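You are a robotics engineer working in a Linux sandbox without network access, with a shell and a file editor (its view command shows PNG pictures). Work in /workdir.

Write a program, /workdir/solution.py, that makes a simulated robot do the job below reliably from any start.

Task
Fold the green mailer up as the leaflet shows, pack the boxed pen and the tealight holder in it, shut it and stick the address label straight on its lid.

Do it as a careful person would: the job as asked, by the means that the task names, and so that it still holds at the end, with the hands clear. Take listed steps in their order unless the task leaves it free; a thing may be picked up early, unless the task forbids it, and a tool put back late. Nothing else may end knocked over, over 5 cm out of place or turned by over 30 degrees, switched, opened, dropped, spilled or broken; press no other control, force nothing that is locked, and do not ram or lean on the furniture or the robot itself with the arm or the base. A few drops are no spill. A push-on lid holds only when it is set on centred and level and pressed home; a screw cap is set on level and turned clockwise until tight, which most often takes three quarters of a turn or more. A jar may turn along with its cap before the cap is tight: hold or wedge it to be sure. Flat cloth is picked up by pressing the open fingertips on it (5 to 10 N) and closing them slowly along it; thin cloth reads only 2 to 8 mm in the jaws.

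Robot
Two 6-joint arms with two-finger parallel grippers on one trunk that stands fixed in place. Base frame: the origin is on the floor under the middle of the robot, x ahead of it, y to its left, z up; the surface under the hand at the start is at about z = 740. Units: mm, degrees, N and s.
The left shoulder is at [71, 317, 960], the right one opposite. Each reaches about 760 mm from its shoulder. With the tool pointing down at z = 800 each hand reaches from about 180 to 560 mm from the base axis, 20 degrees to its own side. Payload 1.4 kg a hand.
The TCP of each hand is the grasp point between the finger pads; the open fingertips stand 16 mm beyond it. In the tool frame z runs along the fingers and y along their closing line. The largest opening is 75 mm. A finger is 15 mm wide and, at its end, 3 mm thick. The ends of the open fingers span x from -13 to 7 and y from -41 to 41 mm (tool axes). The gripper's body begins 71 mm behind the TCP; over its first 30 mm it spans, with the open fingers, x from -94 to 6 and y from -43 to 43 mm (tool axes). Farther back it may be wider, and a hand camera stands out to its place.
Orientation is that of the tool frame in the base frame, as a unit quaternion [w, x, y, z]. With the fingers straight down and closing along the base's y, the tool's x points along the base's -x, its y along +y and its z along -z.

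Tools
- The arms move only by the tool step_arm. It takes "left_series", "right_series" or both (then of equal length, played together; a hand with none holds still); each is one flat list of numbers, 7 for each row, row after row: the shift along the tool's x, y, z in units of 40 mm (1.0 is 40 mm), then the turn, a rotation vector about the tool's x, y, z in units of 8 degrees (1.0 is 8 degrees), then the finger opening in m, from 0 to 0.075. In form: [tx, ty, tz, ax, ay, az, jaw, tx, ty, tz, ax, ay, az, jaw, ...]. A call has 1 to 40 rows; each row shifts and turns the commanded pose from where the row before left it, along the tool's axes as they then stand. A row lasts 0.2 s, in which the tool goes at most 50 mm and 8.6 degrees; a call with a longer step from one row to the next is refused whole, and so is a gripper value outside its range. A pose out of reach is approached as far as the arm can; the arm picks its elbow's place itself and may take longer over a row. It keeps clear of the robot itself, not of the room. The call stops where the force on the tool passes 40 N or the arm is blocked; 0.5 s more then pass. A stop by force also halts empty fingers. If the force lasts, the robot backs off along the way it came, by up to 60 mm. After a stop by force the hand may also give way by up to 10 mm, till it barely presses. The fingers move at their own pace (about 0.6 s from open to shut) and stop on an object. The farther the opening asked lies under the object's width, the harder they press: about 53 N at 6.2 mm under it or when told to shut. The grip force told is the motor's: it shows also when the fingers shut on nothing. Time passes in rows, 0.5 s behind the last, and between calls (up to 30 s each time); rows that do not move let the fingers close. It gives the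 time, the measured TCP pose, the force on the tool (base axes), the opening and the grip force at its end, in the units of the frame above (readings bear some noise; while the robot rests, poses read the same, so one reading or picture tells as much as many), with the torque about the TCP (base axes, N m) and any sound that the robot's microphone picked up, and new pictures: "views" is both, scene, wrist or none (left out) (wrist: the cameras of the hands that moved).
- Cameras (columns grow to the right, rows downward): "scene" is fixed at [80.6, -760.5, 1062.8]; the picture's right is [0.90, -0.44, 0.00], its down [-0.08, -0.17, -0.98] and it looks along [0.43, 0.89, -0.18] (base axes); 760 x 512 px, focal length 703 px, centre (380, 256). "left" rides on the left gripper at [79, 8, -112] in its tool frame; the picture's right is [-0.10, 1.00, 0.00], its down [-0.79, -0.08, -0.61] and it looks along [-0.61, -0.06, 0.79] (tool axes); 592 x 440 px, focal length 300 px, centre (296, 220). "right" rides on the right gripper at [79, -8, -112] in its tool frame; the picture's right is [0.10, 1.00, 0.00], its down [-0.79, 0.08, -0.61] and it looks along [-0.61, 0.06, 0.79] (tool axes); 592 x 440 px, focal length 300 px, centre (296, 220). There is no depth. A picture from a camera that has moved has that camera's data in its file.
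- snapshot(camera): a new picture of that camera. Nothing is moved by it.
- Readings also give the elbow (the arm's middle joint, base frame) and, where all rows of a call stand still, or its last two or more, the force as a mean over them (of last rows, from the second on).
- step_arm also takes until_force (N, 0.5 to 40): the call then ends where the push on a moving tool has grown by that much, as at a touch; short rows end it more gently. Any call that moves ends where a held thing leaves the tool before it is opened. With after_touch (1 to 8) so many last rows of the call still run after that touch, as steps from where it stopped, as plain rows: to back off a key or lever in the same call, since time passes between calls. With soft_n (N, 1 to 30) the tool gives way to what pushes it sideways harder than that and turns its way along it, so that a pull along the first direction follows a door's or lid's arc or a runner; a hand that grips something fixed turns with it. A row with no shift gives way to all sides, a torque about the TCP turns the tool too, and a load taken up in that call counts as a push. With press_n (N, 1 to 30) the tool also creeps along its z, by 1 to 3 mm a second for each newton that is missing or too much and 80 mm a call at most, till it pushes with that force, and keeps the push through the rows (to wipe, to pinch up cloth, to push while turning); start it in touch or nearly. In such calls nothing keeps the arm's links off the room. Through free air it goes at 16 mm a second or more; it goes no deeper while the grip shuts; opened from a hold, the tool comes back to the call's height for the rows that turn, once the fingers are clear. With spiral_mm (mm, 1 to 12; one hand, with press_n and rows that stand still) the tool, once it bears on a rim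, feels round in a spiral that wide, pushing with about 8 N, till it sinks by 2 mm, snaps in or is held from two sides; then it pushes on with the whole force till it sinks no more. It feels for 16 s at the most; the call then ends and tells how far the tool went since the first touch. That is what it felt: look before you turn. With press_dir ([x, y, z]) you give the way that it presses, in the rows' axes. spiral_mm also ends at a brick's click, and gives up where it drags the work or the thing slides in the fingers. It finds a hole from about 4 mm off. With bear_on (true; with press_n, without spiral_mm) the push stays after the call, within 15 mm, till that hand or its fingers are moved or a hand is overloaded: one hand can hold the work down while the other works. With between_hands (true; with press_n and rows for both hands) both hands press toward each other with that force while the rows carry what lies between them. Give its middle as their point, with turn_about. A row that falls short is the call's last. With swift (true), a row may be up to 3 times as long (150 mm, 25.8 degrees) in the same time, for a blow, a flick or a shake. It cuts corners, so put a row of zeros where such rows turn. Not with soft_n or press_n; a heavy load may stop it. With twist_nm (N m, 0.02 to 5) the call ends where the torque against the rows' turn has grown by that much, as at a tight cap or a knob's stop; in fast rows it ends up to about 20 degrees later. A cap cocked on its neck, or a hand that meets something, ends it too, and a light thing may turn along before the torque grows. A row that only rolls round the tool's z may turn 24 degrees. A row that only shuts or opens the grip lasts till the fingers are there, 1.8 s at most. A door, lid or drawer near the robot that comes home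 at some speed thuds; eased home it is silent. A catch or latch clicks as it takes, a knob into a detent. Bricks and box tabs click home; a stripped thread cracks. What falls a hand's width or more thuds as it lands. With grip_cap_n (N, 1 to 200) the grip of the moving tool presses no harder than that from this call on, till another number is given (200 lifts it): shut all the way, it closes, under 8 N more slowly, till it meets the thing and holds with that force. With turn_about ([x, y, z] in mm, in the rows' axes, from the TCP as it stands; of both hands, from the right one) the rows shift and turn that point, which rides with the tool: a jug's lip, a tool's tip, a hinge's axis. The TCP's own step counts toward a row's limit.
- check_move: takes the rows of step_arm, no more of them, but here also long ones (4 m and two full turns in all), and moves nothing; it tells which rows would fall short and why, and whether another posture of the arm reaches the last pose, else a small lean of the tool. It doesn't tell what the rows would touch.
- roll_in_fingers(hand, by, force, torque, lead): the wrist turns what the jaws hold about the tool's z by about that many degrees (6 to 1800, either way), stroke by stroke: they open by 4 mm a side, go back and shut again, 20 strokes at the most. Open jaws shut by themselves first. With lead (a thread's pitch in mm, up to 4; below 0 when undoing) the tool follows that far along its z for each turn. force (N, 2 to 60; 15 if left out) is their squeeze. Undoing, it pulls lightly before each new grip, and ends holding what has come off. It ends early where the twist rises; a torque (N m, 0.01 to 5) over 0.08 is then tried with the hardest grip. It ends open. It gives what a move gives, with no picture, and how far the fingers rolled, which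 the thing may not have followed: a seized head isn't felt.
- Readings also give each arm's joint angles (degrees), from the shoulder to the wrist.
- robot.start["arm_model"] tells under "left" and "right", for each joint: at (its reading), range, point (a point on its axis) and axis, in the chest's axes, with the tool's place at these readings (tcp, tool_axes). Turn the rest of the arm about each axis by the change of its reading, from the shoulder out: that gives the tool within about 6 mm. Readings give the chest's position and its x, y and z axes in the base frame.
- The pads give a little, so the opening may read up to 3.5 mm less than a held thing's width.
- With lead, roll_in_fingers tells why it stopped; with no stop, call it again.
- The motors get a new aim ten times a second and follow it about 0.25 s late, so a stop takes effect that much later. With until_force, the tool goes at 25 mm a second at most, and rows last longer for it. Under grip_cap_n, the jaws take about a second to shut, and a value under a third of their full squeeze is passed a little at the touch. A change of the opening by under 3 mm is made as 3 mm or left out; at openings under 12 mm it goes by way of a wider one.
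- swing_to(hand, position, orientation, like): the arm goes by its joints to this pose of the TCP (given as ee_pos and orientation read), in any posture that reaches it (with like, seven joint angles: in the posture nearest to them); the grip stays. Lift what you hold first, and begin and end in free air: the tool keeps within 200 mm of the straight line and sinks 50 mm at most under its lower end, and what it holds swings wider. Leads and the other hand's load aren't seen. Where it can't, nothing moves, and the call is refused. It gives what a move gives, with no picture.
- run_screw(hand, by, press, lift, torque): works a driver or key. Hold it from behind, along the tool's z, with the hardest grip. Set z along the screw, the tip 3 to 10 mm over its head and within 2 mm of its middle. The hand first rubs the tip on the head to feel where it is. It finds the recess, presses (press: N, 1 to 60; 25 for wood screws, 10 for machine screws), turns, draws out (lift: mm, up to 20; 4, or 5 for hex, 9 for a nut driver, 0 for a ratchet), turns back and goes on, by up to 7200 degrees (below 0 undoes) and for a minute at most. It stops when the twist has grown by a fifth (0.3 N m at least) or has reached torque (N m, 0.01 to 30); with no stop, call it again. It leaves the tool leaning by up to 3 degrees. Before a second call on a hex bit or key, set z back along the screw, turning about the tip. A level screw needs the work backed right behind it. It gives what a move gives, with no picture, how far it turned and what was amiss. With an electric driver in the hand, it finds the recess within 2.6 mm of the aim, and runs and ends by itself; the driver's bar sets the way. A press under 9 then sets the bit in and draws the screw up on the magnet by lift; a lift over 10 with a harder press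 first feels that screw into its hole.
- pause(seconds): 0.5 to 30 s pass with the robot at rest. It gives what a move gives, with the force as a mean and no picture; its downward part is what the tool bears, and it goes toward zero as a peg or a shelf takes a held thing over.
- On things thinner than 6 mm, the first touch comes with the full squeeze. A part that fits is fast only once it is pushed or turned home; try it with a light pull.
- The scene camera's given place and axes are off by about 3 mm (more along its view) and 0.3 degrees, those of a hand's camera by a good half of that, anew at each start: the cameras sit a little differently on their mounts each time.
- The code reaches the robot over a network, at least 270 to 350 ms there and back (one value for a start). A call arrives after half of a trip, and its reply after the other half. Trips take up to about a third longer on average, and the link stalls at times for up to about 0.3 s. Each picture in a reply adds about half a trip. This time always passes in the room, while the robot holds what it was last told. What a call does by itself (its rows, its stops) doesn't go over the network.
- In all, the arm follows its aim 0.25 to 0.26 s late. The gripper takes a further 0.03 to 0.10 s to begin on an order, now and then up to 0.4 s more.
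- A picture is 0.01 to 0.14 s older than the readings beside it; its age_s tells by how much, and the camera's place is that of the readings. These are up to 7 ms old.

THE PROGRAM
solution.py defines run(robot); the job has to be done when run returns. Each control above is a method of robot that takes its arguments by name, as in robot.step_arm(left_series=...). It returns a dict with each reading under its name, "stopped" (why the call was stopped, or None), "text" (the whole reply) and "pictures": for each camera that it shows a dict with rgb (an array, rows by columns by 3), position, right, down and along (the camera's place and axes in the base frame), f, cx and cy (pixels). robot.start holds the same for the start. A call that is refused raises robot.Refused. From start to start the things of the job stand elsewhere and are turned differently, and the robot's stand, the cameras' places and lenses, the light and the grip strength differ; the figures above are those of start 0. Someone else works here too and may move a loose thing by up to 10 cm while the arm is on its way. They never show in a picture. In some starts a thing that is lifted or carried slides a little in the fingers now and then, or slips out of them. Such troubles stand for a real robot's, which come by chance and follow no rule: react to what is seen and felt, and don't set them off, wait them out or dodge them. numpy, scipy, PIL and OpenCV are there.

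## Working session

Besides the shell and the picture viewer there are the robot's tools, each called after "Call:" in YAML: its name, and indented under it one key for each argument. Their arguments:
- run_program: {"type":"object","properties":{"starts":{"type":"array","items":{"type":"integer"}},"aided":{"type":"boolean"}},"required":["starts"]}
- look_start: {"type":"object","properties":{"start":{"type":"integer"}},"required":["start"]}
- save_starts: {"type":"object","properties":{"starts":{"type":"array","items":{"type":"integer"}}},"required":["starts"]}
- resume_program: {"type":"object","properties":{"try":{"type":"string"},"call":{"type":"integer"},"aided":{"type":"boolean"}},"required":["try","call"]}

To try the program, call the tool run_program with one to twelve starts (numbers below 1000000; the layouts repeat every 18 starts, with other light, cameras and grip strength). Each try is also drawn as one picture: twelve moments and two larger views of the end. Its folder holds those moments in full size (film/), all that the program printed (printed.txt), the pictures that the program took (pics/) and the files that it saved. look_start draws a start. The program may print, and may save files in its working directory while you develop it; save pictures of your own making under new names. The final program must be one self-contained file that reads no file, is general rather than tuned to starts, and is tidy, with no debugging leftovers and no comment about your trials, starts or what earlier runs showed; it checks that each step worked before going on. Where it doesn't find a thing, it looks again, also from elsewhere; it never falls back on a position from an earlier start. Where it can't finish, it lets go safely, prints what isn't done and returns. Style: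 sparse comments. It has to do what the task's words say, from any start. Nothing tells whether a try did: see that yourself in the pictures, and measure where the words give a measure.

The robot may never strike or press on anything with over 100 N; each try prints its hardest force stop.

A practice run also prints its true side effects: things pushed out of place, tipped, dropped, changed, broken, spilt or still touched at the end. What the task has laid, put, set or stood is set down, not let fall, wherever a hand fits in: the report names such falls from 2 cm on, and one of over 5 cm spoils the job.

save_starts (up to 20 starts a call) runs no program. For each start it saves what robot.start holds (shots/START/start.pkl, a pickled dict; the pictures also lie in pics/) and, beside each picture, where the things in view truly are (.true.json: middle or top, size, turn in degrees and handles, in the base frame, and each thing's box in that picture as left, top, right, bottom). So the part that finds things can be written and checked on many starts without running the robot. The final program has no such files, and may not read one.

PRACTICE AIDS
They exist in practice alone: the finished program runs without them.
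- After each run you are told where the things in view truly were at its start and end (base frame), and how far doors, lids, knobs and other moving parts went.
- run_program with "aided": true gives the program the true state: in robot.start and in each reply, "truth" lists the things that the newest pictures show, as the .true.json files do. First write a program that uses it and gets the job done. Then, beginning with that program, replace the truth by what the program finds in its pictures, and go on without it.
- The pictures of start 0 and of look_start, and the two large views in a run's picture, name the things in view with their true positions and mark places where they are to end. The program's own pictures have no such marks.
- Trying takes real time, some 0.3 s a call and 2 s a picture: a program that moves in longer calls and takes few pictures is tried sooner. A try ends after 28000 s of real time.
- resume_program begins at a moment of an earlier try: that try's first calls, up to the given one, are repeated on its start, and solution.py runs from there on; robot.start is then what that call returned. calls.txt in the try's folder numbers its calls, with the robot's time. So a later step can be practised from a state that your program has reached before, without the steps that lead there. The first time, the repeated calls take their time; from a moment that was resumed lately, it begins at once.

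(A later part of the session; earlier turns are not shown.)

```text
truly, parts that move: green mailer front wall turns from 90 (shut) to 0 (open) degrees: 0 at the start, 0 to 150.5 on the way, 89.1 at the end; green mailer right front ear turns from 90 (shut) to 0 (open) degrees: -0 at the start, -32.2 to 168.7 on the way, 89.5 at the end; green mailer left front ear turns from 90 (shut) to 0 (open) degrees: -0 at the start, -32.8 to 171.8 on the way, 89.5 at the end; green mailer right outer wall turns from 90 (shut) to 0 (open) degrees: -0 at the start, -0 to 90.4 on the way, 89.7 at the end; green mailer right wall top turns from 90 (shut) to 0 (open) degrees: 0 at the start, 0 to 99.2 on the way, 80.8 at the end; green mailer left inner wall turns from 90 (shut) to 0 (open) degrees: 0 at the start, 0 to 102.2 on the way, 98.2 at the end; green mailer right inner wall turns from 90 (shut) to 0 (open) degrees: 0 at the start, 0 to 99.6 on the way, 98.5 at the end; green mailer left outer wall turns from 90 (shut) to 0 (open) degrees: -0 at the start, -0.4 to 90.4 on the way, 89.7 at the end
Trouble: stopped in row 1 (right hand): the arm was blocked (hand on something 
Trouble: the boxed pen could not be picked up
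Trouble: the boxed pen could not be picked up
Trouble: the boxed pen could not be picked up
Trouble: the boxed pen could not be picked up
ERROR in pack the pen @297 Failed() 
calls 26 81 118 155 187

start 4: the program ran to its end; ended at 934 s after 310 calls; force stops 1, the hardest at 40 N; side effects: none; picture: runs/093_start4/film.png
truly, at the start (base frame, mm): green mailer middle [321.0, 66.0, 741.0], turned -67.0 degrees; boxed pen middle [326.0, 496.0, 758.0], turned -36.0 degrees; green mailer inside top [325.0, 67.0, 743.0], turned -67.0 degrees; tealight holder middle [287.0, 413.0, 759.0], turned -38.0 degrees; address label middle [301.0, -356.0, 815.0], turned -84.0 degrees; green mailer front wall middle [235.0, 30.0, 741.0], turned to 0.0 degrees (shut 90.0, open 0.0); green mailer right front ear middle [283.0, -82.0, 741.0], turned to -0.0 degrees (shut 90.0, open 0.0); green mailer left back ear middle [360.0, 213.0, 741.0], turned to 0.0 degrees (shut 90.0, open 0.0); green mailer left lid wing middle [449.0, 241.0, 741.0], turned to 0.0 degrees (shut 90.0, open 0.0); green mailer right outer wall middle [373.0, -57.0, 741.0], turned to -0.0 degrees (shut 90.0, open 0.0); green mailer left inner wall middle [241.0, 258.0, 741.0], turned to 0.0 degrees (shut 90.0, open 0.0); green mailer left wall top middle [255.0, 223.0, 741.0], turned to 0.0 degrees (shut 90.0, open 0.0); green mailer right wall top middle [387.0, -92.0, 741.0], turned to 0.0 degrees (shut 90.0, open 0.0); green mailer left outer wall middle [270.0, 188.0, 741.0], turned to -0.0 degrees (shut 90.0, open 0.0); green mailer left front ear middle [190.0, 142.0, 741.0], turned to -0.0 degrees (shut 90.0, open 0.0); green mailer back wall middle [408.0, 102.0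, 741.0], turned to -0.0 degrees (shut 90.0, open 0.0)
truly, at the end (base frame, mm): address label middle [301.0, -356.0, 815.0], turned -84.0 degrees; label feeder middle [341.0, -352.0, 777.0], turned -84.0 degrees; order board middle [296.0, 457.0, 744.0], turned -38.0 degrees; green mailer left wall top middle [342.0, 125.0, 811.0], turned to 80.3 degrees (shut 90.0, open 0.0); green mailer left outer wall middle [340.0, 127.0, 776.0], turned to 89.7 degrees (shut 90.0, open 0.0); green mailer left inner wall middle [345.0, 123.0, 778.0], turned to 99.1 degrees (shut 90.0, open 0.0); green mailer left lid wing middle [354.0, 118.0, 783.0], turned to 103.1 degrees (shut 90.0, open 0.0); green mailer back wall middle [454.0, 115.0, 776.0], turned to 90.8 degrees (shut 90.0, open 0.0); green mailer lid middle [419.0, 69.0, 808.0], turned to 91.3 degrees (shut 90.0, open 0.0); green mailer tuck flap middle [385.0, 23.0, 775.0], turned to 88.3 degrees (shut 90.0, open 0.0); green mailer front wall middle [384.0, 21.0, 776.0], turned to 89.6 degrees (shut 90.0, open 0.0); green mailer right front ear middle [476.0, -15.0, 775.0], turned to 89.5 degrees (shut 90.0, open 0.0); green mailer right wall top middle [495.0, 12.0, 811.0], turned to 86.8 degrees (shut 90.0, open 0.0); green mailer right inner wall middle [492.0, 14.0, 777.0], turned to 92.6 degrees (shut 90.0, open 0.0); green mailer right outer wall middle [498.0, 10.0, 776.0], turned to 89.6 degrees (shut 90.0, open 0.0)
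truly, parts that move: green mailer front wall turns from 90 (shut) to 0 (open) degrees: 0 at the start, -0.2 to 148.9 on the way, 89.6 at the end; green mailer right front ear turns from 90 (shut) to 0 (open) degrees: -0 at the start, -27.1 to 169 on the way, 89.5 at the end; green mailer left back ear turns from 90 (shut) to 0 (open) degrees: 0 at the start, -30.2 to 172 on the way, 89.5 at the end; green mailer left lid wing turns from 90 (shut) to 0 (open) degrees: 0 at the start, -73.5 to 172 on the way, 103.1 at the end; green mailer right outer wall turns from 90 (shut) to 0 (open) degrees: -0 at the start, -0.5 to 90.4 on the way, 89.6 at the end; green mailer left inner wall turns from 90 (shut) to 0 (open) degrees: 0 at the start, 0 to 99.5 on the way, 99.1 at the end; green mailer left wall top turns from 90 (shut) to 0 (open) degrees: 0 at the start, 0 to 98.1 on the way, 80.3 at the end; green mailer right wall top turns from 90 (shut) to 0 (open) degrees: 0 at the start, 0 to 99.3 on the way, 86.8 at the end
Trouble: the tabs of the left wall did not click home
Trouble: the right arm finds no way there
Trouble: the right arm finds no way there
Trouble: the right arm finds no way there
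Trouble: the right arm finds no way there
ERROR in stick on the label @310 Failed() 
calls 25 47 81 119 191 219 235 271 278

start 5: the program ran to its end; ended at 889 s after 286 calls; force stops 1, the hardest at 40 N; side effects: none; picture: runs/093_start5/film.png
truly, at the start (base frame, mm): green mailer middle [394.0, 44.0, 741.0], turned -21.0 degrees; boxed pen middle [404.0, 397.0, 758.0], turned -145.0 degrees; green mailer inside top [396.0, 47.0, 743.0], turned -21.0 degrees; tealight holder middle [339.0, 462.0, 759.0], turned -147.0 degrees; address label middle [385.0, -324.0, 815.0], turned -63.0 degrees; green mailer left back ear middle [315.0, 174.0, 741.0], turned to 0.0 degrees (shut 90.0, open 0.0); green mailer left lid wing middle [356.0, 258.0, 741.0], turned to 0.0 degrees (shut 90.0, open 0.0); green mailer left front ear middle [248.0, 2.0, 741.0], turned to -0.0 degrees (shut 90.0, open 0.0); green mailer front wall middle [360.0, -43.0, 741.0], turned to 0.0 degrees (shut 90.0, open 0.0); green mailer back wall middle [428.0, 131.0, 741.0], turned to -0.0 degrees (shut 90.0, open 0.0); green mailer left outer wall middle [270.0, 92.0, 741.0], turned to -0.0 degrees (shut 90.0, open 0.0); green mailer lid middle [461.0, 216.0, 741.0], turned to -0.0 degrees (shut 90.0, open 0.0); green mailer left wall top middle [235.0, 106.0, 741.0], turned to -0.0 degrees (shut 90.0, open 0.0); green mailer left inner wall middle [200.0, 119.0, 741.0], turned to 0.0 degrees (shut 90.0, open 0.0); green mailer tuck flap middle [493.0, 299.0, 741.0], turned to -0.0 degrees (shut 90.0, open 0.0); green mailer right front ear middle [474.0, -86.0, 741.0], turned to -0.0 degrees (shut 90.0, open 0.0)
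truly, at the end (base frame, mm): address label middle [437.0, 47.0, 810.0], turned -33.0 degrees; label feeder middle [421.0, -306.0, 777.0], turned -63.0 degrees; order board middle [345.0, 468.0, 744.0], turned -165.0 degrees; green mailer left wall top middle [340.0, 117.0, 811.0], turned to 82.4 degrees (shut 90.0, open 0.0); green mailer left outer wall middle [337.0, 119.0, 776.0], turned to 89.6 degrees (shut 90.0, open 0.0); green mailer back wall middle [452.0, 112.0, 776.0], turned to 91.0 degrees (shut 90.0, open 0.0); green mailer lid middle [419.0, 64.0, 808.0], turned to 91.3 degrees (shut 90.0, open 0.0); green mailer tuck flap middle [387.0, 17.0, 775.0], turned to 88.3 degrees (shut 90.0, open 0.0); green mailer front wall middle [386.0, 14.0, 776.0], turned to 89.4 degrees (shut 90.0, open 0.0); green mailer right wall top middle [498.0, 11.0, 811.0], turned to 80.4 degrees (shut 90.0, open 0.0); green mailer right lid wing middle [491.0, 17.0, 782.0], turned to 91.9 degrees (shut 90.0, open 0.0); green mailer right inner wall middle [495.0, 13.0, 778.0], turned to 98.9 degrees (shut 90.0, open 0.0); green mailer right outer wall middle [501.0, 9.0, 776.0], turned to 89.7 degrees (shut 90.0, open 0.0)
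truly, parts that move: green mailer left back ear turns from 90 (shut) to 0 (open) degrees: 0 at the start, -1.1 to 172 on the way, 89.5 at the end; green mailer left lid wing turns from 90 (shut) to 0 (open) degrees: 0 at the start, -2.2 to 172 on the way, 103.1 at the end; green mailer left front ear turns from 90 (shut) to 0 (open) degrees: -0 at the start, -34.7 to 172 on the way, 89.5 at the end; green mailer front wall turns from 90 (shut) to 0 (open) degrees: 0 at the start, -0.1 to 151.2 on the way, 89.4 at the end; green mailer back wall turns from 90 (shut) to 0 (open) degrees: -0 at the start, -0 to 143.3 on the way, 91 at the end; green mailer left outer wall turns from 90 (shut) to 0 (open) degrees: -0 at the start, -0 to 90.4 on the way, 89.6 at the end; green mailer lid turns from 90 (shut) to 0 (open) degrees: -0 at the start, -1.6 to 91.5 on the way, 91.3 at the end; green mailer left wall top turns from 90 (shut) to 0 (open) degrees: -0 at the start, -0 to 99.4 on the way, 82.4 at the end
Trouble: stopped in row 21 (left hand): the force on the tool passed its limit 
calls 24 63 91 130 161 186 203 239 246 272 285 286

start 8: the program ran to its end; ended at 1045 s after 346 calls; force stops 0; side effects: none; picture: runs/093_start8/film.png
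truly, at the start (base frame, mm): green mailer middle [336.0, 7.0, 741.0], turned -57.0 degrees; boxed pen middle [238.0, 454.0, 758.0], turned 40.0 degrees; green mailer inside top [340.0, 9.0, 743.0], turned -57.0 degrees; tealight holder middle [310.0, 395.0, 759.0], turned 38.0 degrees; address label middle [224.0, -367.0, 815.0], turned -96.0 degrees; green mailer front wall middle [259.0, -45.0, 741.0], turned to 0.0 degrees (shut 90.0, open 0.0); green mailer left front ear middle [193.0, 57.0, 741.0], turned to -0.0 degrees (shut 90.0, open 0.0); order board middle [269.0, 414.0, 744.0], turned 38.0 degrees; green mailer left outer wall middle [263.0, 118.0, 741.0], turned to -0.0 degrees (shut 90.0, open 0.0); green mailer left lid wing middle [430.0, 203.0, 741.0], turned to 0.0 degrees (shut 90.0, open 0.0); green mailer right front ear middle [326.0, -145.0, 741.0], turned to -0.0 degrees (shut 90.0, open 0.0); green mailer back wall middle [415.0, 58.0, 741.0], turned to -0.0 degrees (shut 90.0, open 0.0); green mailer left back ear middle [347.0, 159.0, 741.0], turned to 0.0 degrees (shut 90.0, open 0.0); green mailer right outer wall middle [410.0, -104.0, 741.0], turned to -0.0 degrees (shut 90.0, open 0.0); green mailer left wall top middle [243.0, 149.0, 741.0], turned to 0.0 degrees (shut 90.0, open 0.0); green mailer left inner wall middle [222.0, 181.0, 741.0], turned to 0.0 degrees (shut 90.0, open 0.0)
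truly, at the end (base frame, mm): address label middle [224.0, -367.0, 815.0], turned -96.0 degrees; label feeder middle [264.0, -371.0, 777.0], turned -96.0 degrees; order board middle [267.0, 417.0, 744.0], turned 38.0 degrees; green mailer back wall middle [378.0, 135.0, 776.0], turned to 90.8 degrees (shut 90.0, open 0.0); green mailer left wall top middle [280.0, 81.0, 811.0], turned to 80.5 degrees (shut 90.0, open 0.0); green mailer left lid wing middle [294.0, 82.0, 783.0], turned to 103.1 degrees (shut 90.0, open 0.0); green mailer lid middle [375.0, 77.0, 808.0], turned to 91.4 degrees (shut 90.0, open 0.0); green mailer left inner wall middle [284.0, 81.0, 778.0], turned to 98.8 degrees (shut 90.0, open 0.0); green mailer left outer wall middle [277.0, 81.0, 776.0], turned to 89.7 degrees (shut 90.0, open 0.0); green mailer left front ear middle [279.0, 49.0, 775.0], turned to 89.5 degrees (shut 90.0, open 0.0); green mailer right wall top middle [470.0, 71.0, 811.0], turned to 80.8 degrees (shut 90.0, open 0.0); green mailer right inner wall middle [467.0, 72.0, 778.0], turned to 98.6 degrees (shut 90.0, open 0.0); green mailer right outer wall middle [474.0, 71.0, 776.0], turned to 89.7 degrees (shut 90.0, open 0.0); green mailer tuck flap middle [372.0, 20.0, 775.0], turned to 88.2 degrees (shut 90.0, open 0.0); green mailer front wall middle [372.0, 17.0, 776.0], turned to 89.6 degrees (shut 90.0, open 0.0)
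truly, parts that move: green mailer front wall turns from 90 (shut) to 0 (open) degrees: 0 at the start, 0 to 149.7 on the way, 89.6 at the end; green mailer left front ear turns from 90 (shut) to 0 (open) degrees: -0 at the start, -29.5 to 172 on the way, 89.5 at the end; green mailer left outer wall turns from 90 (shut) to 0 (open) degrees: -0 at the start, -2.8 to 90.4 on the way, 89.7 at the end; green mailer left lid wing turns from 90 (shut) to 0 (open) degrees: 0 at the start, -27.1 to 172 on the way, 103.1 at the end; green mailer right front ear turns from 90 (shut) to 0 (open) degrees: -0 at the start, -30.1 to 172 on the way, 89.7 at the end; green mailer back wall turns from 90 (shut) to 0 (open) degrees: -0 at the start, -0 to 142.9 on the way, 90.8 at the end; green mailer left back ear turns from 90 (shut) to 0 (open) degrees: 0 at the start, -35.5 to 169.7 on the way, 89.5 at the end; green mailer right outer wall turns from 90 (shut) to 0 (open) degrees: -0 at the start, -0 to 90.4 on the way, 89.7 at the end
Trouble: stopped in row 3 (left hand): the held thing left the tool; the comman
Trouble: the right arm finds no way there
Trouble: the right arm finds no way there
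Trouble: the right arm finds no way there
Trouble: the right arm finds no way there
ERROR in stick on the label @346 Failed() 
calls 24 51 81 119 159 252 265 301 314

start 11: the program did not end by itself; ended at 107 s after 27 calls; force stops 0; side effects: none; picture: runs/093_start11/film.png
truly, at the start (base frame, mm): green mailer middle [393.0, -164.0, 741.0], turned -57.0 degrees; boxed pen middle [536.0, 209.0, 758.0], turned -145.0 degrees; green mailer inside top [396.0, -162.0, 743.0], turned -57.0 degrees; tealight holder middle [470.0, 273.0, 759.0], turned -147.0 degrees; address label middle [280.0, -463.0, 815.0], turned -92.0 degrees; green mailer left inner wall middle [280.0, 11.0, 741.0], turned to 0.0 degrees (shut 90.0, open 0.0); green mailer left wall top middle [300.0, -21.0, 741.0], turned to 0.0 degrees (shut 90.0, open 0.0); green mailer left back ear middle [405.0, -13.0, 741.0], turned to 0.0 degrees (shut 90.0, open 0.0); green mailer left outer wall middle [321.0, -53.0, 741.0], turned to -0.0 degrees (shut 90.0, open 0.0); green mailer left front ear middle [250.0, -112.0, 741.0], turned to -0.0 degrees (shut 90.0, open 0.0); green mailer front wall middle [314.0, -215.0, 741.0], turned to 0.0 degrees (shut 90.0, open 0.0); green mailer left lid wing middle [488.0, 31.0, 741.0], turned to 0.0 degrees (shut 90.0, open 0.0); order board middle [508.0, 251.0, 744.0], turned -147.0 degrees; green mailer right front ear middle [381.0, -316.0, 741.0], turned to -0.0 degrees (shut 90.0, open 0.0); green mailer back wall middle [472.0, -114.0, 741.0], turned to -0.0 degrees (shut 90.0, open 0.0); green mailer right outer wall middle [465.0, -276.0, 741.0], turned to -0.0 degrees (shut 90.0, open 0.0)
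truly, at the end (base frame, mm): green mailer middle [393.0, -164.0, 741.0], turned -57.0 degrees; boxed pen middle [536.0, 209.0, 758.0], turned -145.0 degrees; green mailer inside top [396.0, -162.0, 743.0], turned -57.0 degrees; tealight holder middle [470.0, 273.0, 759.0], turned -147.0 degrees; address label middle [280.0, -463.0, 815.0], turned -92.0 degrees; label feeder middle [320.0, -465.0, 777.0], turned -92.0 degrees; green mailer right front ear middle [381.0, -316.0, 741.0], turned to -0.0 degrees (shut 90.0, open 0.0); green mailer front wall middle [314.0, -215.0, 741.0], turned to 0.0 degrees (shut 90.0, open 0.0); green mailer right outer wall middle [465.0, -276.0, 741.0], turned to -0.0 degrees (shut 90.0, open 0.0); green mailer right wall top middle [485.0, -308.0, 741.0], turned to 0.0 degrees (shut 90.0, open 0.0); green mailer right inner wall middle [505.0, -340.0, 741.0], turned to 0.0 degrees (shut 90.0, open 0.0); order board middle [508.0, 251.0, 744.0], turned -147.0 degrees; green mailer left front ear middle [250.0, -112.0, 741.0], turned to -0.0 degrees (shut 90.0, open 0.0); green mailer right back ear middle [536.0, -217.0, 741.0], turned to 0.0 degrees (shut 90.0, open 0.0); green mailer back wall middle [472.0, -114.0, 741.0], turned to -0.0 degrees (shut 90.0, open 0.0); green mailer left outer wall middle [321.0, -53.0, 741.0], turned to -0.0 degrees (shut 90.0, open 0.0)
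truly, parts that move: green mailer left inner wall turns from 90 (shut) to 0 (open) degrees: 0 at the start, 0 to 0 on the way, 0 at the end; green mailer left wall top turns from 90 (shut) to 0 (open) degrees: 0 at the start, 0 to 0 on the way, 0 at the end; green mailer left back ear turns from 90 (shut) to 0 (open) degrees: 0 at the start, 0 to 0 on the way, 0 at the end; green mailer left outer wall turns from 90 (shut) to 0 (open) degrees: -0 at the start, -0 to -0 on the way, -0 at the end; green mailer left front ear turns from 90 (shut) to 0 (open) degrees: -0 at the start, -0 to -0 on the way, -0 at the end; green mailer front wall turns from 90 (shut) to 0 (open) degrees: 0 at the start, 0 to 0 on the way, 0 at the end; green mailer left lid wing turns from 90 (shut) to 0 (open) degrees: 0 at the start, 0 to 0 on the way, 0 at the end; green mailer right front ear turns from 90 (shut) to 0 (open) degrees: -0 at the start, -0 to -0 on the way, -0 at the end

start 13: the program ran to its end; ended at 955 s after 300 calls; force stops 0; side effects: ml label is still touched; ml label does not stay where it was left; picture: runs/093_start13/film.png
truly, at the start (base frame, mm): green mailer middle [320.0, -145.0, 741.0], turned -64.0 degrees; boxed pen middle [499.0, 196.0, 758.0], turned -114.0 degrees; green mailer inside top [324.0, -144.0, 743.0], turned -64.0 degrees; tealight holder middle [409.0, 217.0, 759.0], turned -116.0 degrees; address label middle [266.0, -524.0, 815.0], turned -70.0 degrees; green mailer right front ear middle [290.0, -295.0, 741.0], turned to -0.0 degrees (shut 90.0, open 0.0); green mailer right outer wall middle [378.0, -265.0, 741.0], turned to -0.0 degrees (shut 90.0, open 0.0); green mailer left back ear middle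 [350.0, 4.0, 741.0], turned to 0.0 degrees (shut 90.0, open 0.0); green mailer front wall middle [236.0, -186.0, 741.0], turned to 0.0 degrees (shut 90.0, open 0.0); green mailer right wall top middle [395.0, -299.0, 741.0], turned to 0.0 degrees (shut 90.0, open 0.0); green mailer left inner wall middle [229.0, 42.0, 741.0], turned to 0.0 degrees (shut 90.0, open 0.0); green mailer left wall top middle [245.0, 8.0, 741.0], turned to 0.0 degrees (shut 90.0, open 0.0); green mailer left lid wing middle [438.0, 37.0, 741.0], turned to 0.0 degrees (shut 90.0, open 0.0); green mailer left outer wall middle [262.0, -26.0, 741.0], turned to -0.0 degrees (shut 90.0, open 0.0); green mailer right inner wall middle [411.0, -333.0, 741.0], turned to 0.0 degrees (shut 90.0, open 0.0); green mailer right back ear middle [456.0, -214.0, 741.0], turned to 0.0 degrees (shut 90.0, open 0.0)
truly, at the end (base frame, mm): green mailer middle [344.0, 46.0, 741.0], turned 0.0 degrees; address label middle [325.0, -288.0, 913.0], turned -131.0 degrees; label feeder middle [304.0, -510.0, 777.0], turned -70.0 degrees; order board middle [454.0, 218.0, 744.0], turned -116.0 degrees; green mailer back wall middle [344.0, 104.0, 776.0], turned to 90.8 degrees (shut 90.0, open 0.0); green mailer left wall top middle [249.0, 45.0, 811.0], turned to 80.0 degrees (shut 90.0, open 0.0); green mailer lid middle [344.0, 46.0, 808.0], turned to 91.3 degrees (shut 90.0, open 0.0); green mailer left lid wing middle [263.0, 47.0, 783.0], turned to 103.1 degrees (shut 90.0, open 0.0); green mailer left inner wall middle [253.0, 45.0, 778.0], turned to 99.3 degrees (shut 90.0, open 0.0); green mailer left outer wall middle [245.0, 45.0, 776.0], turned to 89.7 degrees (shut 90.0, open 0.0); green mailer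 right wall top middle [439.0, 46.0, 811.0], turned to 80.3 degrees (shut 90.0, open 0.0); green mailer front wall middle [344.0, -13.0, 776.0], turned to 89.5 degrees (shut 90.0, open 0.0); green mailer tuck flap middle [344.0, -10.0, 775.0], turned to 88.3 degrees (shut 90.0, open 0.0); green mailer right inner wall middle [435.0, 46.0, 778.0], turned to 99.0 degrees (shut 90.0, open 0.0); green mailer right outer wall middle [442.0, 46.0, 776.0], turned to 89.7 degrees (shut 90.0, open 0.0); green mailer left front ear middle [249.0, 12.0, 775.0], turned to 89.5 degrees (shut 90.0, open 0.0)
truly, parts that move: green mailer right front ear turns from 90 (shut) to 0 (open) degrees: -0 at the start, -39 to 172 on the way, 89.5 at the end; green mailer right outer wall turns from 90 (shut) to 0 (open) degrees: -0 at the start, -0 to 90.4 on the way, 89.7 at the end; green mailer left back ear turns from 90 (shut) to 0 (open) degrees: 0 at the start, -36.2 to 170.9 on the way, 89.5 at the end; green mailer front wall turns from 90 (shut) to 0 (open) degrees: 0 at the start, 0 to 152.2 on the way, 89.5 at the end; green mailer right wall top turns from 90 (shut) to 0 (open) degrees: 0 at the start, 0 to 99.5 on the way, 80.3 at the end; green mailer left inner wall turns from 90 (shut) to 0 (open) degrees: 0 at the start, 0 to 110.6 on the way, 99.3 at the end; green mailer left wall top turns from 90 (shut) to 0 (open) degrees: 0 at the start, 0 to 99.4 on the way, 80 at the end; green mailer left lid wing turns from 90 (shut) to 0 (open) degrees: 0 at the start, -28 to 172 on the way, 103.1 at the end
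Trouble: the label is not in the hand
Trouble: the label was not found on its feeder
Trouble: the label was not found on its feeder
Trouble: the label was not found on its feeder
ERROR in stick on the label @300 Failed() 
calls 26 66 97 135 166 191 208 244 263

start 15: the program ran to its end; ended at 883 s after 272 calls; force stops 0; side effects: none; picture: runs/093_start15/film.png
truly, at the start (base frame, mm): green mailer middle [402.0, 53.0, 741.0], turned -123.0 degrees; boxed pen middle [515.0, 401.0, 758.0], turned -84.0 degrees; green mailer inside top [405.0, 51.0, 743.0], turned -123.0 degrees; tealight holder middle [427.0, 374.0, 759.0], turned -86.0 degrees; address label middle [321.0, -381.0, 815.0], turned -123.0 degrees; green mailer right wall top middle [308.0, -90.0, 741.0], turned to 0.0 degrees (shut 90.0, open 0.0); green mailer right outer wall middle [329.0, -58.0, 741.0], turned to -0.0 degrees (shut 90.0, open 0.0); green mailer right front ear middle [259.0, 2.0, 741.0], turned to -0.0 degrees (shut 90.0, open 0.0); green mailer right inner wall middle [288.0, -121.0, 741.0], turned to 0.0 degrees (shut 90.0, open 0.0); green mailer right back ear middle [413.0, -99.0, 741.0], turned to 0.0 degrees (shut 90.0, open 0.0); green mailer front wall middle [324.0, 104.0, 741.0], turned to 0.0 degrees (shut 90.0, open 0.0); green mailer left front ear middle [391.0, 205.0, 741.0], turned to -0.0 degrees (shut 90.0, open 0.0); green mailer back wall middle [480.0, 2.0, 741.0], turned to -0.0 degrees (shut 90.0, open 0.0); green mailer right lid wing middle [496.0, -143.0, 741.0], turned to 0.0 degrees (shut 90.0, open 0.0); green mailer left outer wall middle [475.0, 164.0, 741.0], turned to -0.0 degrees (shut 90.0, open 0.0);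 green mailer left wall top middle [496.0, 196.0, 741.0], turned to 0.0 degrees (shut 90.0, open 0.0)
truly, at the end (base frame, mm): address label middle [435.0, 79.0, 810.0], turned -33.0 degrees; label feeder middle [355.0, -403.0, 777.0], turned -123.0 degrees; green mailer left outer wall middle [343.0, 152.0, 776.0], turned to 89.7 degrees (shut 90.0, open 0.0); order board middle [465.0, 397.0, 744.0], turned -86.0 degrees; green mailer back wall middle [456.0, 140.0, 776.0], turned to 91.0 degrees (shut 90.0, open 0.0); green mailer lid middle [422.0, 93.0, 808.0], turned to 91.3 degrees (shut 90.0, open 0.0); green mailer tuck flap middle [388.0, 48.0, 775.0], turned to 88.3 degrees (shut 90.0, open 0.0); green mailer front wall middle [386.0, 45.0, 776.0], turned to 89.4 degrees (shut 90.0, open 0.0); green mailer right wall top middle [498.0, 36.0, 811.0], turned to 80.7 degrees (shut 90.0, open 0.0); green mailer right lid wing middle [491.0, 42.0, 782.0], turned to 92.2 degrees (shut 90.0, open 0.0); green mailer right inner wall middle [495.0, 38.0, 778.0], turned to 98.6 degrees (shut 90.0, open 0.0); green mailer right outer wall middle [500.0, 34.0, 776.0], turned to 89.7 degrees (shut 90.0, open 0.0); green mailer right front ear middle [478.0, 9.0, 775.0], turned to 89.5 degrees (shut 90.0, open 0.0)
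truly, parts that move: green mailer right wall top turns from 90 (shut) to 0 (open) degrees: 0 at the start, 0 to 98.2 on the way, 80.7 at the end; green mailer right outer wall turns from 90 (shut) to 0 (open) degrees: -0 at the start, -0 to 90.5 on the way, 89.7 at the end; green mailer right front ear turns from 90 (shut) to 0 (open) degrees: -0 at the start, -25.2 to 164.7 on the way, 89.5 at the end; green mailer right inner wall turns from 90 (shut) to 0 (open) degrees: 0 at the start, 0 to 106.9 on the way, 98.6 at the end; green mailer right back ear turns from 90 (shut) to 0 (open) degrees: 0 at the start, -35.1 to 172 on the way, 89.5 at the end; green mailer front wall turns from 90 (shut) to 0 (open) degrees: 0 at the start, 0 to 148.4 on the way, 89.4 at the end; green mailer left front ear turns from 90 (shut) to 0 (open) degrees: -0 at the start, -26 to 172 on the way, 89.5 at the end; green mailer back wall turns from 90 (shut) to 0 (open) degrees: -0 at the start, -0 to 141.9 on the way, 91 at the end
calls 27 61 91 130 161 185 201 237 244 266 271 272

start 17: the program ran to its end; ended at 888 s after 295 calls; force stops 1, the hardest at 40 N; side effects: none; picture: runs/093_start17/film.png
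truly, at the start (base frame, mm): green mailer middle [444.0, 45.0, 741.0], turned -103.0 degrees; boxed pen middle [514.0, 362.0, 758.0], turned -179.0 degrees; green mailer inside top [448.0, 44.0, 743.0], turned -103.0 degrees; tealight holder middle [495.0, 452.0, 759.0], turned 179.0 degrees; address label middle [409.0, -340.0, 815.0], turned -97.0 degrees; green mailer left front ear middle [381.0, 184.0, 741.0], turned to -0.0 degrees (shut 90.0, open 0.0); green mailer right front ear middle [327.0, -52.0, 741.0], turned to -0.0 degrees (shut 90.0, open 0.0); green mailer left outer wall middle [474.0, 175.0, 741.0], turned to -0.0 degrees (shut 90.0, open 0.0); green mailer left wall top middle [482.0, 211.0, 741.0], turned to 0.0 degrees (shut 90.0, open 0.0); green mailer front wall middle [353.0, 66.0, 741.0], turned to 0.0 degrees (shut 90.0, open 0.0); green mailer left inner wall middle [491.0, 248.0, 741.0], turned to 0.0 degrees (shut 90.0, open 0.0); green mailer right outer wall middle [414.0, -85.0, 741.0], turned to -0.0 degrees (shut 90.0, open 0.0); green mailer right wall top middle [405.0, -121.0, 741.0], turned to 0.0 degrees (shut 90.0, open 0.0); green mailer right inner wall middle [397.0, -158.0, 741.0], turned to 0.0 degrees (shut 90.0, open 0.0); green mailer left back ear middle [561.0, 142.0, 741.0], turned to 0.0 degrees (shut 90.0, open 0.0); order board middle [515.0, 412.0, 744.0], turned 179.0 degrees
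truly, at the end (base frame, mm): address label middle [493.0, 114.0, 810.0], turned -7.0 degrees; label feeder middle [448.0, -345.0, 777.0], turned -97.0 degrees; green mailer left wall top middle [380.0, 136.0, 811.0], turned to 81.2 degrees (shut 90.0, open 0.0); green mailer left outer wall middle [376.0, 137.0, 776.0], turned to 89.7 degrees (shut 90.0, open 0.0); green mailer left inner wall middle [383.0, 136.0, 778.0], turned to 98.1 degrees (shut 90.0, open 0.0); green mailer left lid wing middle [394.0, 135.0, 783.0], turned to 103.1 degrees (shut 90.0, open 0.0); green mailer back wall middle [483.0, 179.0, 776.0], turned to 91.0 degrees (shut 90.0, open 0.0); green mailer left front ear middle [375.0, 104.0, 775.0], turned to 89.5 degrees (shut 90.0, open 0.0); order board middle [515.0, 412.0, 744.0], turned 179.0 degrees; green mailer lid middle [474.0, 122.0, 808.0], turned to 91.3 degrees (shut 90.0, open 0.0); green mailer tuck flap middle [465.0, 66.0, 775.0], turned to 88.3 degrees (shut 90.0, open 0.0); green mailer front wall middle [464.0, 63.0, 776.0], turned to 89.4 degrees (shut 90.0, open 0.0); green mailer right wall top middle [568.0, 107.0, 811.0], turned to 87.5 degrees (shut 90.0, open 0.0); green mailer right lid wing middle [559.0, 109.0, 782.0], turned to 91.7 degrees (shut 90.0, open 0.0); green mailer right inner wall middle [564.0, 107.0, 777.0], turned to 91.9 degrees (shut 90.0, open 0.0); green mailer right outer wall middle [571.0, 106.0, 776.0], turned to 89.6 degrees (shut 90.0, open 0.0)
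truly, parts that move: green mailer left front ear turns from 90 (shut) to 0 (open) degrees: -0 at the start, -33.9 to 168.1 on the way, 89.5 at the end; green mailer right front ear turns from 90 (shut) to 0 (open) degrees: -0 at the start, -33.2 to 167.4 on the way, 89.5 at the end; green mailer left outer wall turns from 90 (shut) to 0 (open) degrees: -0 at the start, -1.8 to 90.4 on the way, 89.7 at the end; green mailer left wall top turns from 90 (shut) to 0 (open) degrees: 0 at the start, 0 to 98.3 on the way, 81.2 at the end; green mailer front wall turns from 90 (shut) to 0 (open) degrees: 0 at the start, -0.1 to 150.9 on the way, 89.4 at the end; green mailer left inner wall turns from 90 (shut) to 0 (open) degrees: 0 at the start, 0 to 107.9 on the way, 98.1 at the end; green mailer right outer wall turns from 90 (shut) to 0 (open) degrees: -0 at the start, -0 to 90.4 on the way, 89.6 at the end; green mailer right wall top turns from 90 (shut) to 0 (open) degrees: 0 at the start, -0.1 to 99.3 on the way, 87.5 at the end
Trouble: the right arm does not reach there
calls 26 53 88 127 162 187 202 238 251 289 294 295
```

```bash
cd /workdir
tail -3 runs/093_start11/trace.txt | cut -c1-200; tail -20 runs/093_start11/printed.txt; ls runs/093_start11; for s in 0 1 2 4 5 8 13 17; do echo == $s; grep -h -E "TROUBLE" runs/093_start$s/trace.txt | cut -c1-170; done
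```

```text
calls.txt
film
film.png
pics
printed.txt
solution.py
== 0
TROUBLE @96 the right arm does not reach there first_side:1763 push_ears:1704 approach:1316 travel:1123
TROUBLE @107 the right arm does not reach there first_side:1759 take_hold:1399 approach:1316 travel:1123
== 1
TROUBLE @138 the tabs of the left wall did not click home first_side:1768 latch:1745
TROUBLE @145 row 1 steps farther than a row can; nothing moved review:1330 travel:1079 play:983
TROUBLE @150 the right hand has not got the wall first_side:1756 arrange:1436 take_hold:1404 check_hold:1145
TROUBLE @159 the right hand has not got the wall first_side:1756 arrange:1436 take_hold:1404 check_hold:1145
== 2
TROUBLE @110 stopped in row 1 (right hand): the arm was blocked (hand on  raise_front:1607 press:1139 move:1132 play:983
TROUBLE @220 the boxed pen could not be picked up pack_pen:2226 pack:1931 take:1898
TROUBLE @247 the boxed pen could not be picked up pack_pen:2226 pack:1931 take:1898
TROUBLE @270 the boxed pen could not be picked up pack_pen:2226 pack:1931 take:1898
TROUBLE @295 the boxed pen could not be picked up pack_pen:2226 pack:1931 take:1898
== 4
TROUBLE @163 the tabs of the left wall did not click home second_side:1788 latch:1745
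TROUBLE @281 the right arm finds no way there stick_label:2190 take_label:2157 travel:1081
TROUBLE @290 the right arm finds no way there stick_label:2190 take_label:2157 travel:1081
TROUBLE @299 the right arm finds no way there stick_label:2190 take_label:2157 travel:1081
TROUBLE @308 the right arm finds no way there stick_label:2190 take_label:2157 travel:1081
== 5
TROUBLE @274 stopped in row 21 (left hand): the force on the tool passed  smooth_label:2216 move:1006 play:983
== 8
TROUBLE @219 stopped in row 3 (left hand): the held thing left the tool;  pack_pen:2226 pack:1931 take:1894 move:1006
TROUBLE @317 the right arm finds no way there stick_label:2190 take_label:2157 travel:1081
TROUBLE @326 the right arm finds no way there stick_label:2190 take_label:2157 travel:1081
TROUBLE @335 the right arm finds no way there stick_label:2190 take_label:2157 travel:1081
TROUBLE @344 the right arm finds no way there stick_label:2190 take_label:2157 travel:1081
== 13
TROUBLE @275 the label is not in the hand stick_label:2197 in_hand:2351 in_hand:2182
TROUBLE @284 the label was not found on its feeder stick_label:2190 take_label:2160
TROUBLE @291 the label was not found on its feeder stick_label:2190 take_label:2160
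TROUBLE @298 the label was not found on its feeder stick_label:2190 take_label:2160
== 17
TROUBLE @262 the right arm does not reach there stick_label:2195 move:1132 steps:1127 line:1000tail: cannot open 'runs/093_start11/trace.txt' for reading: No such file or directory
```

```bash
cd /workdir && tail -3 runs/093_start11/calls.txt | cut -c1-150; ls -la runs/093_start11/pics | tail -3; ls -la runs/093_start11/ runs/093_start1/ | cut -c20-; free -m; cat src/36_things.py; sed -n 1,50p src/30_sight.py
```

```text
25 103.5 s step_arm
26 106.6 s step_arm
27 107.2 s snapshot
-rw-r--r-- 1 agent agent 312846 Jan  1  1970 039_right.png
-rw-r--r-- 1 agent agent    197 Jan  1  1970 040_scene.json
-rw-r--r-- 1 agent agent 589048 Jan  1  1970 040_scene.png


t agent     4096 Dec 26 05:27 .
t agent     4096 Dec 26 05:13 ..
t agent     3224 Jan  1  1970 calls.txt
t agent     4096 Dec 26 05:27 film
t agent  1517934 Jan  1  1970 film.png
t agent    12288 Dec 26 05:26 pics
t agent      267 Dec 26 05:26 printed.txt
t agent 46033991 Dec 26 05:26 sees.pkl
t agent   112765 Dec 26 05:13 solution.py
t agent    51175 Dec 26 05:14 state1.pkl
t agent    51494 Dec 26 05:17 state2.pkl
t agent    51769 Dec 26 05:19 state3.pkl
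t agent    12388 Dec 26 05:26 trace.txt



t agent    4096 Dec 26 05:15 .
t agent    4096 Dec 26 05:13 ..
t agent     504 Jan  1  1970 calls.txt
t agent    4096 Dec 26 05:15 film
t agent 1460125 Jan  1  1970 film.png
t agent    4096 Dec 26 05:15 pics
t agent       0 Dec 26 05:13 printed.txt
t agent  112765 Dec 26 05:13 solution.py
               total        used        free      shared  buff/cache   available
Mem:            3984         342        3523          13         347        3642
Swap:              0           0           0
# ---------------------------------------------------------------- the things on the desk

TRAY_TOP, FEEDER_TOP = 9.0, 75.0


def level(height):
    return pose(UP * (DESK + height))


def soft(x):
    return np.clip(x, 0, 1)


def paleness(off, light):
    """Grey, and not much darker than this."""
    red, yellow, green = np.moveaxis(off, -1, 0)
    return soft((green - yellow - light) / 0.3) * soft((-0.04 - red) / 0.06) * soft((red + 0.45) / 0.1)


def plan_view(views, images, P):
    """The images' mean at a square grid of points; steep views count most."""
    total, count = 3e-5, 1e-4
    for view, image in zip(views, images):
        px, ray = view.pixel(P), view.T[:3, 3] - P
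        weight = (ray[:, 2] ** 2 / (ray * ray).sum(1)) ** 3 * sample(view.clear, px)
        total, count = total + weight * sample(image, px), count + weight
    return np.float32(total / count).reshape(int(len(P) ** 0.5), -1)


class Thing:
    """Known by the colour of its top against a band round it; half is half its length and width, or its radius."""

    def __init__(self, name, half, height, least, likeness):
        self.name, self.half, self.height, self.least, self.likeness = name, vec(*half), height, least, likeness
        self.round = len(half) == 1

    def template(self, yaw, step):
        count = int((np.linalg.norm(self.half) + 10) / step)
        P = grid(*[step * np.arange(-count, count + 1)] * 2) @ rz(yaw)[:2, :2]
        beyond = np.linalg.norm(P, axis=1) - self.half if self.round else (np.abs(P) - self.half).max(1)
        inside = soft(0.5 - beyond / 3)
        band, rim = soft(0.5 - (beyond - 8) / 3) - inside, inside * soft(0.5 + (beyond + 8) / 3)
        return np.float32((inside / inside.sum() + rim / rim.sum()) / 2 - band / band.sum()).reshape(2 * count + 1, -1)

    def locate(self, views, wood, plane, near, reach, shown=1.0):
        """The place (x, y, yaw) of its top in a plane, and whether it is there; only this share of it need show."""
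        images = [np.float32(self.likeness(tint(view.rgb) - wood[view.name])) for view in views]
        place, yaws = vec(*near[:2], 0), np.arange(-180, 0, 7.5)
        for reach, step in ((reach, 3.0), (6, 0.75)):
            span = np.arange(-1, 1, step / (reach + self.half.max() + 24)) * (reach + self.half.max() + 24)
            P = grid(place[0] + span, place[1] + span, [0])
            plan, best = plan_view(views, images, apply(plane, P)), 0.0
            if not self.round:
                plan = cv2.morphologyEx(plan, cv2.MORPH_CLOSE, np.ones((2 * int(7 / step) + 1,) * 2))
            for yaw in [0.0] if self.round else yaws:
                score = cv2.filter2D(plan, -1, self.template(yaw, step), borderType=cv2.BORDER_CONSTANT)
                if score.max() > best:
                    best, place = score.max(), vec(*P[score.argmax(), :2], yaw)
            yaws = place[2] + np.arange(-6, 6.1, 0.5)
        return place, best > self.least * shown


PEN = Thing('boxed pen', (67.5, 20), 17, 0.38, lambda off: soft((-0.44 - off[..., 1]) / 0.16))
TEALIGHT = Thing('tealight holder', (18.5,), 20, 0.52, lambda off: (paleness(off, -0.6) - soft(off[..., 0] / 0.1 + 0.2)) / 2)
LABEL = Thing('address label', (32, 43), 0, 0.58, lambda off: paleness(off, 0))
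TRAY = Thing('tray', (81, 96), 0, 0.4, lambda off: soft((-0.06 - off[..., 0]) / 0.08) * soft((off[..., 0] + 0.62) / 0.1))


def stock(views, desk):
    """Finds the things, and enters them in the map of the desk."""
    places = {}
    for thing, foot in ((PEN, TRAY_TOP), (TEALIGHT, TRAY_TOP), (TRAY, TRAY_TOP), (LABEL, FEEDER_TOP)):
        near, reach = (places[PEN], 110) if thing is TRAY else ((450, 0), 620)
        places[thing], found = thing.locate(views, desk.wood, level(foot + thing.height), near, reach)
        if not found:
            raise Failed(f'the {thing.name} was not found')
    ahead, behind = desk.distance(moved(lying(places[LABEL]), np.array([(0, -70, 20, 0), (0, 70, 20, 0)])))
    places[LABEL][2] += 180 * (ahead < behind)
    sizes = {PEN: (68, 20, 28), TEALIGHT: (26, 26, 29), TRAY: (85, 100, TRAY_TOP), LABEL: (32, 43, FEEDER_TOP)}
    desk.furnish([(lying(places[thing]), vec(*half)) for thing, half in sizes.items()]
                 + [(lying(places[LABEL]) @ pose((0, 40, 0)), vec(60, 59, FEEDER_TOP))])
    return places
# ---------------------------------------------------------------- pictures


class View:
    """A picture with the pose T of its camera."""

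    def __init__(self, name, picture):
        self.name, self.f = name, picture['f']
        self.centre = vec(picture['cx'], picture['cy']) - 0.5
        axes = np.c_[picture['right'], picture['down'], picture['along']]
        self.given = self.T = pose(picture['position'], Rotation.from_matrix(axes).as_matrix())
        self.rgb = cv2.GaussianBlur(picture['rgb'].astype(np.float32), (0, 0), 0.7)
        r, g, b = cv2.split(self.rgb)
        self.excess = g - r
        self.green, self.yellow = (g - r) / (g + r + 20), (g - b) / (g + b + 20)
        self.clear = np.ones(g.shape, np.float32)

    def pixel(self, P, T=None):
        Q = apply(inv(self.T if T is None else T), P)
        return np.where(Q[..., 2:] > 15, Q[..., :2] / np.maximum(Q[..., 2:], 1) * self.f + self.centre, -1e4)

    def ray(self, px):
        px = (np.asarray(px, float) - self.centre) / self.f
        return np.concatenate([px, np.ones(px.shape[:-1] + (1,))], -1) @ self.T[:3, :3].T

    def onto(self, px, z):
        ray, eye = self.ray(px), self.T[:3, 3]
        return eye + ray * (z - eye[2]) / np.minimum(ray[..., 2:], -1e-3)

    def hide(self, parts, mask):
        """Marks where these are in the way."""
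        for part in parts:
            Q = apply(inv(self.T), part[:, :3])
            ahead = Q[:, 2] > part[:, 3] + 12
            if ahead.sum() < 2:
                continue
            ring = np.array([(cosd(a), sind(a)) for a in range(0, 360, 45)])
            spread = (part[ahead, 3] + 2.5)[:, None, None] * ring
            px = (Q[ahead, None, :2] + spread) / Q[ahead, None, 2:] * self.f + self.centre
            cv2.fillConvexPoly(mask, cv2.convexHull(np.int32(np.clip(px.reshape(-1, 2), -5000, 5000))), 0.0)


def sample(image, px, blank=0.0):
    flat = np.float32(px).reshape(-1, 2)
    rows = np.zeros((-(-len(flat) // 1024) * 1024 or 1024, 2), np.float32)
    rows[:len(flat)] = flat
    out = cv2.remap(image, rows.reshape(-1, 1024, 2), None, cv2.INTER_LINEAR, borderValue=(blank,) * 3)
    return out.reshape((-1,) + image.shape[2:])[:len(flat)].reshape(np.shape(px)[:-1] + image.shape[2:])
```

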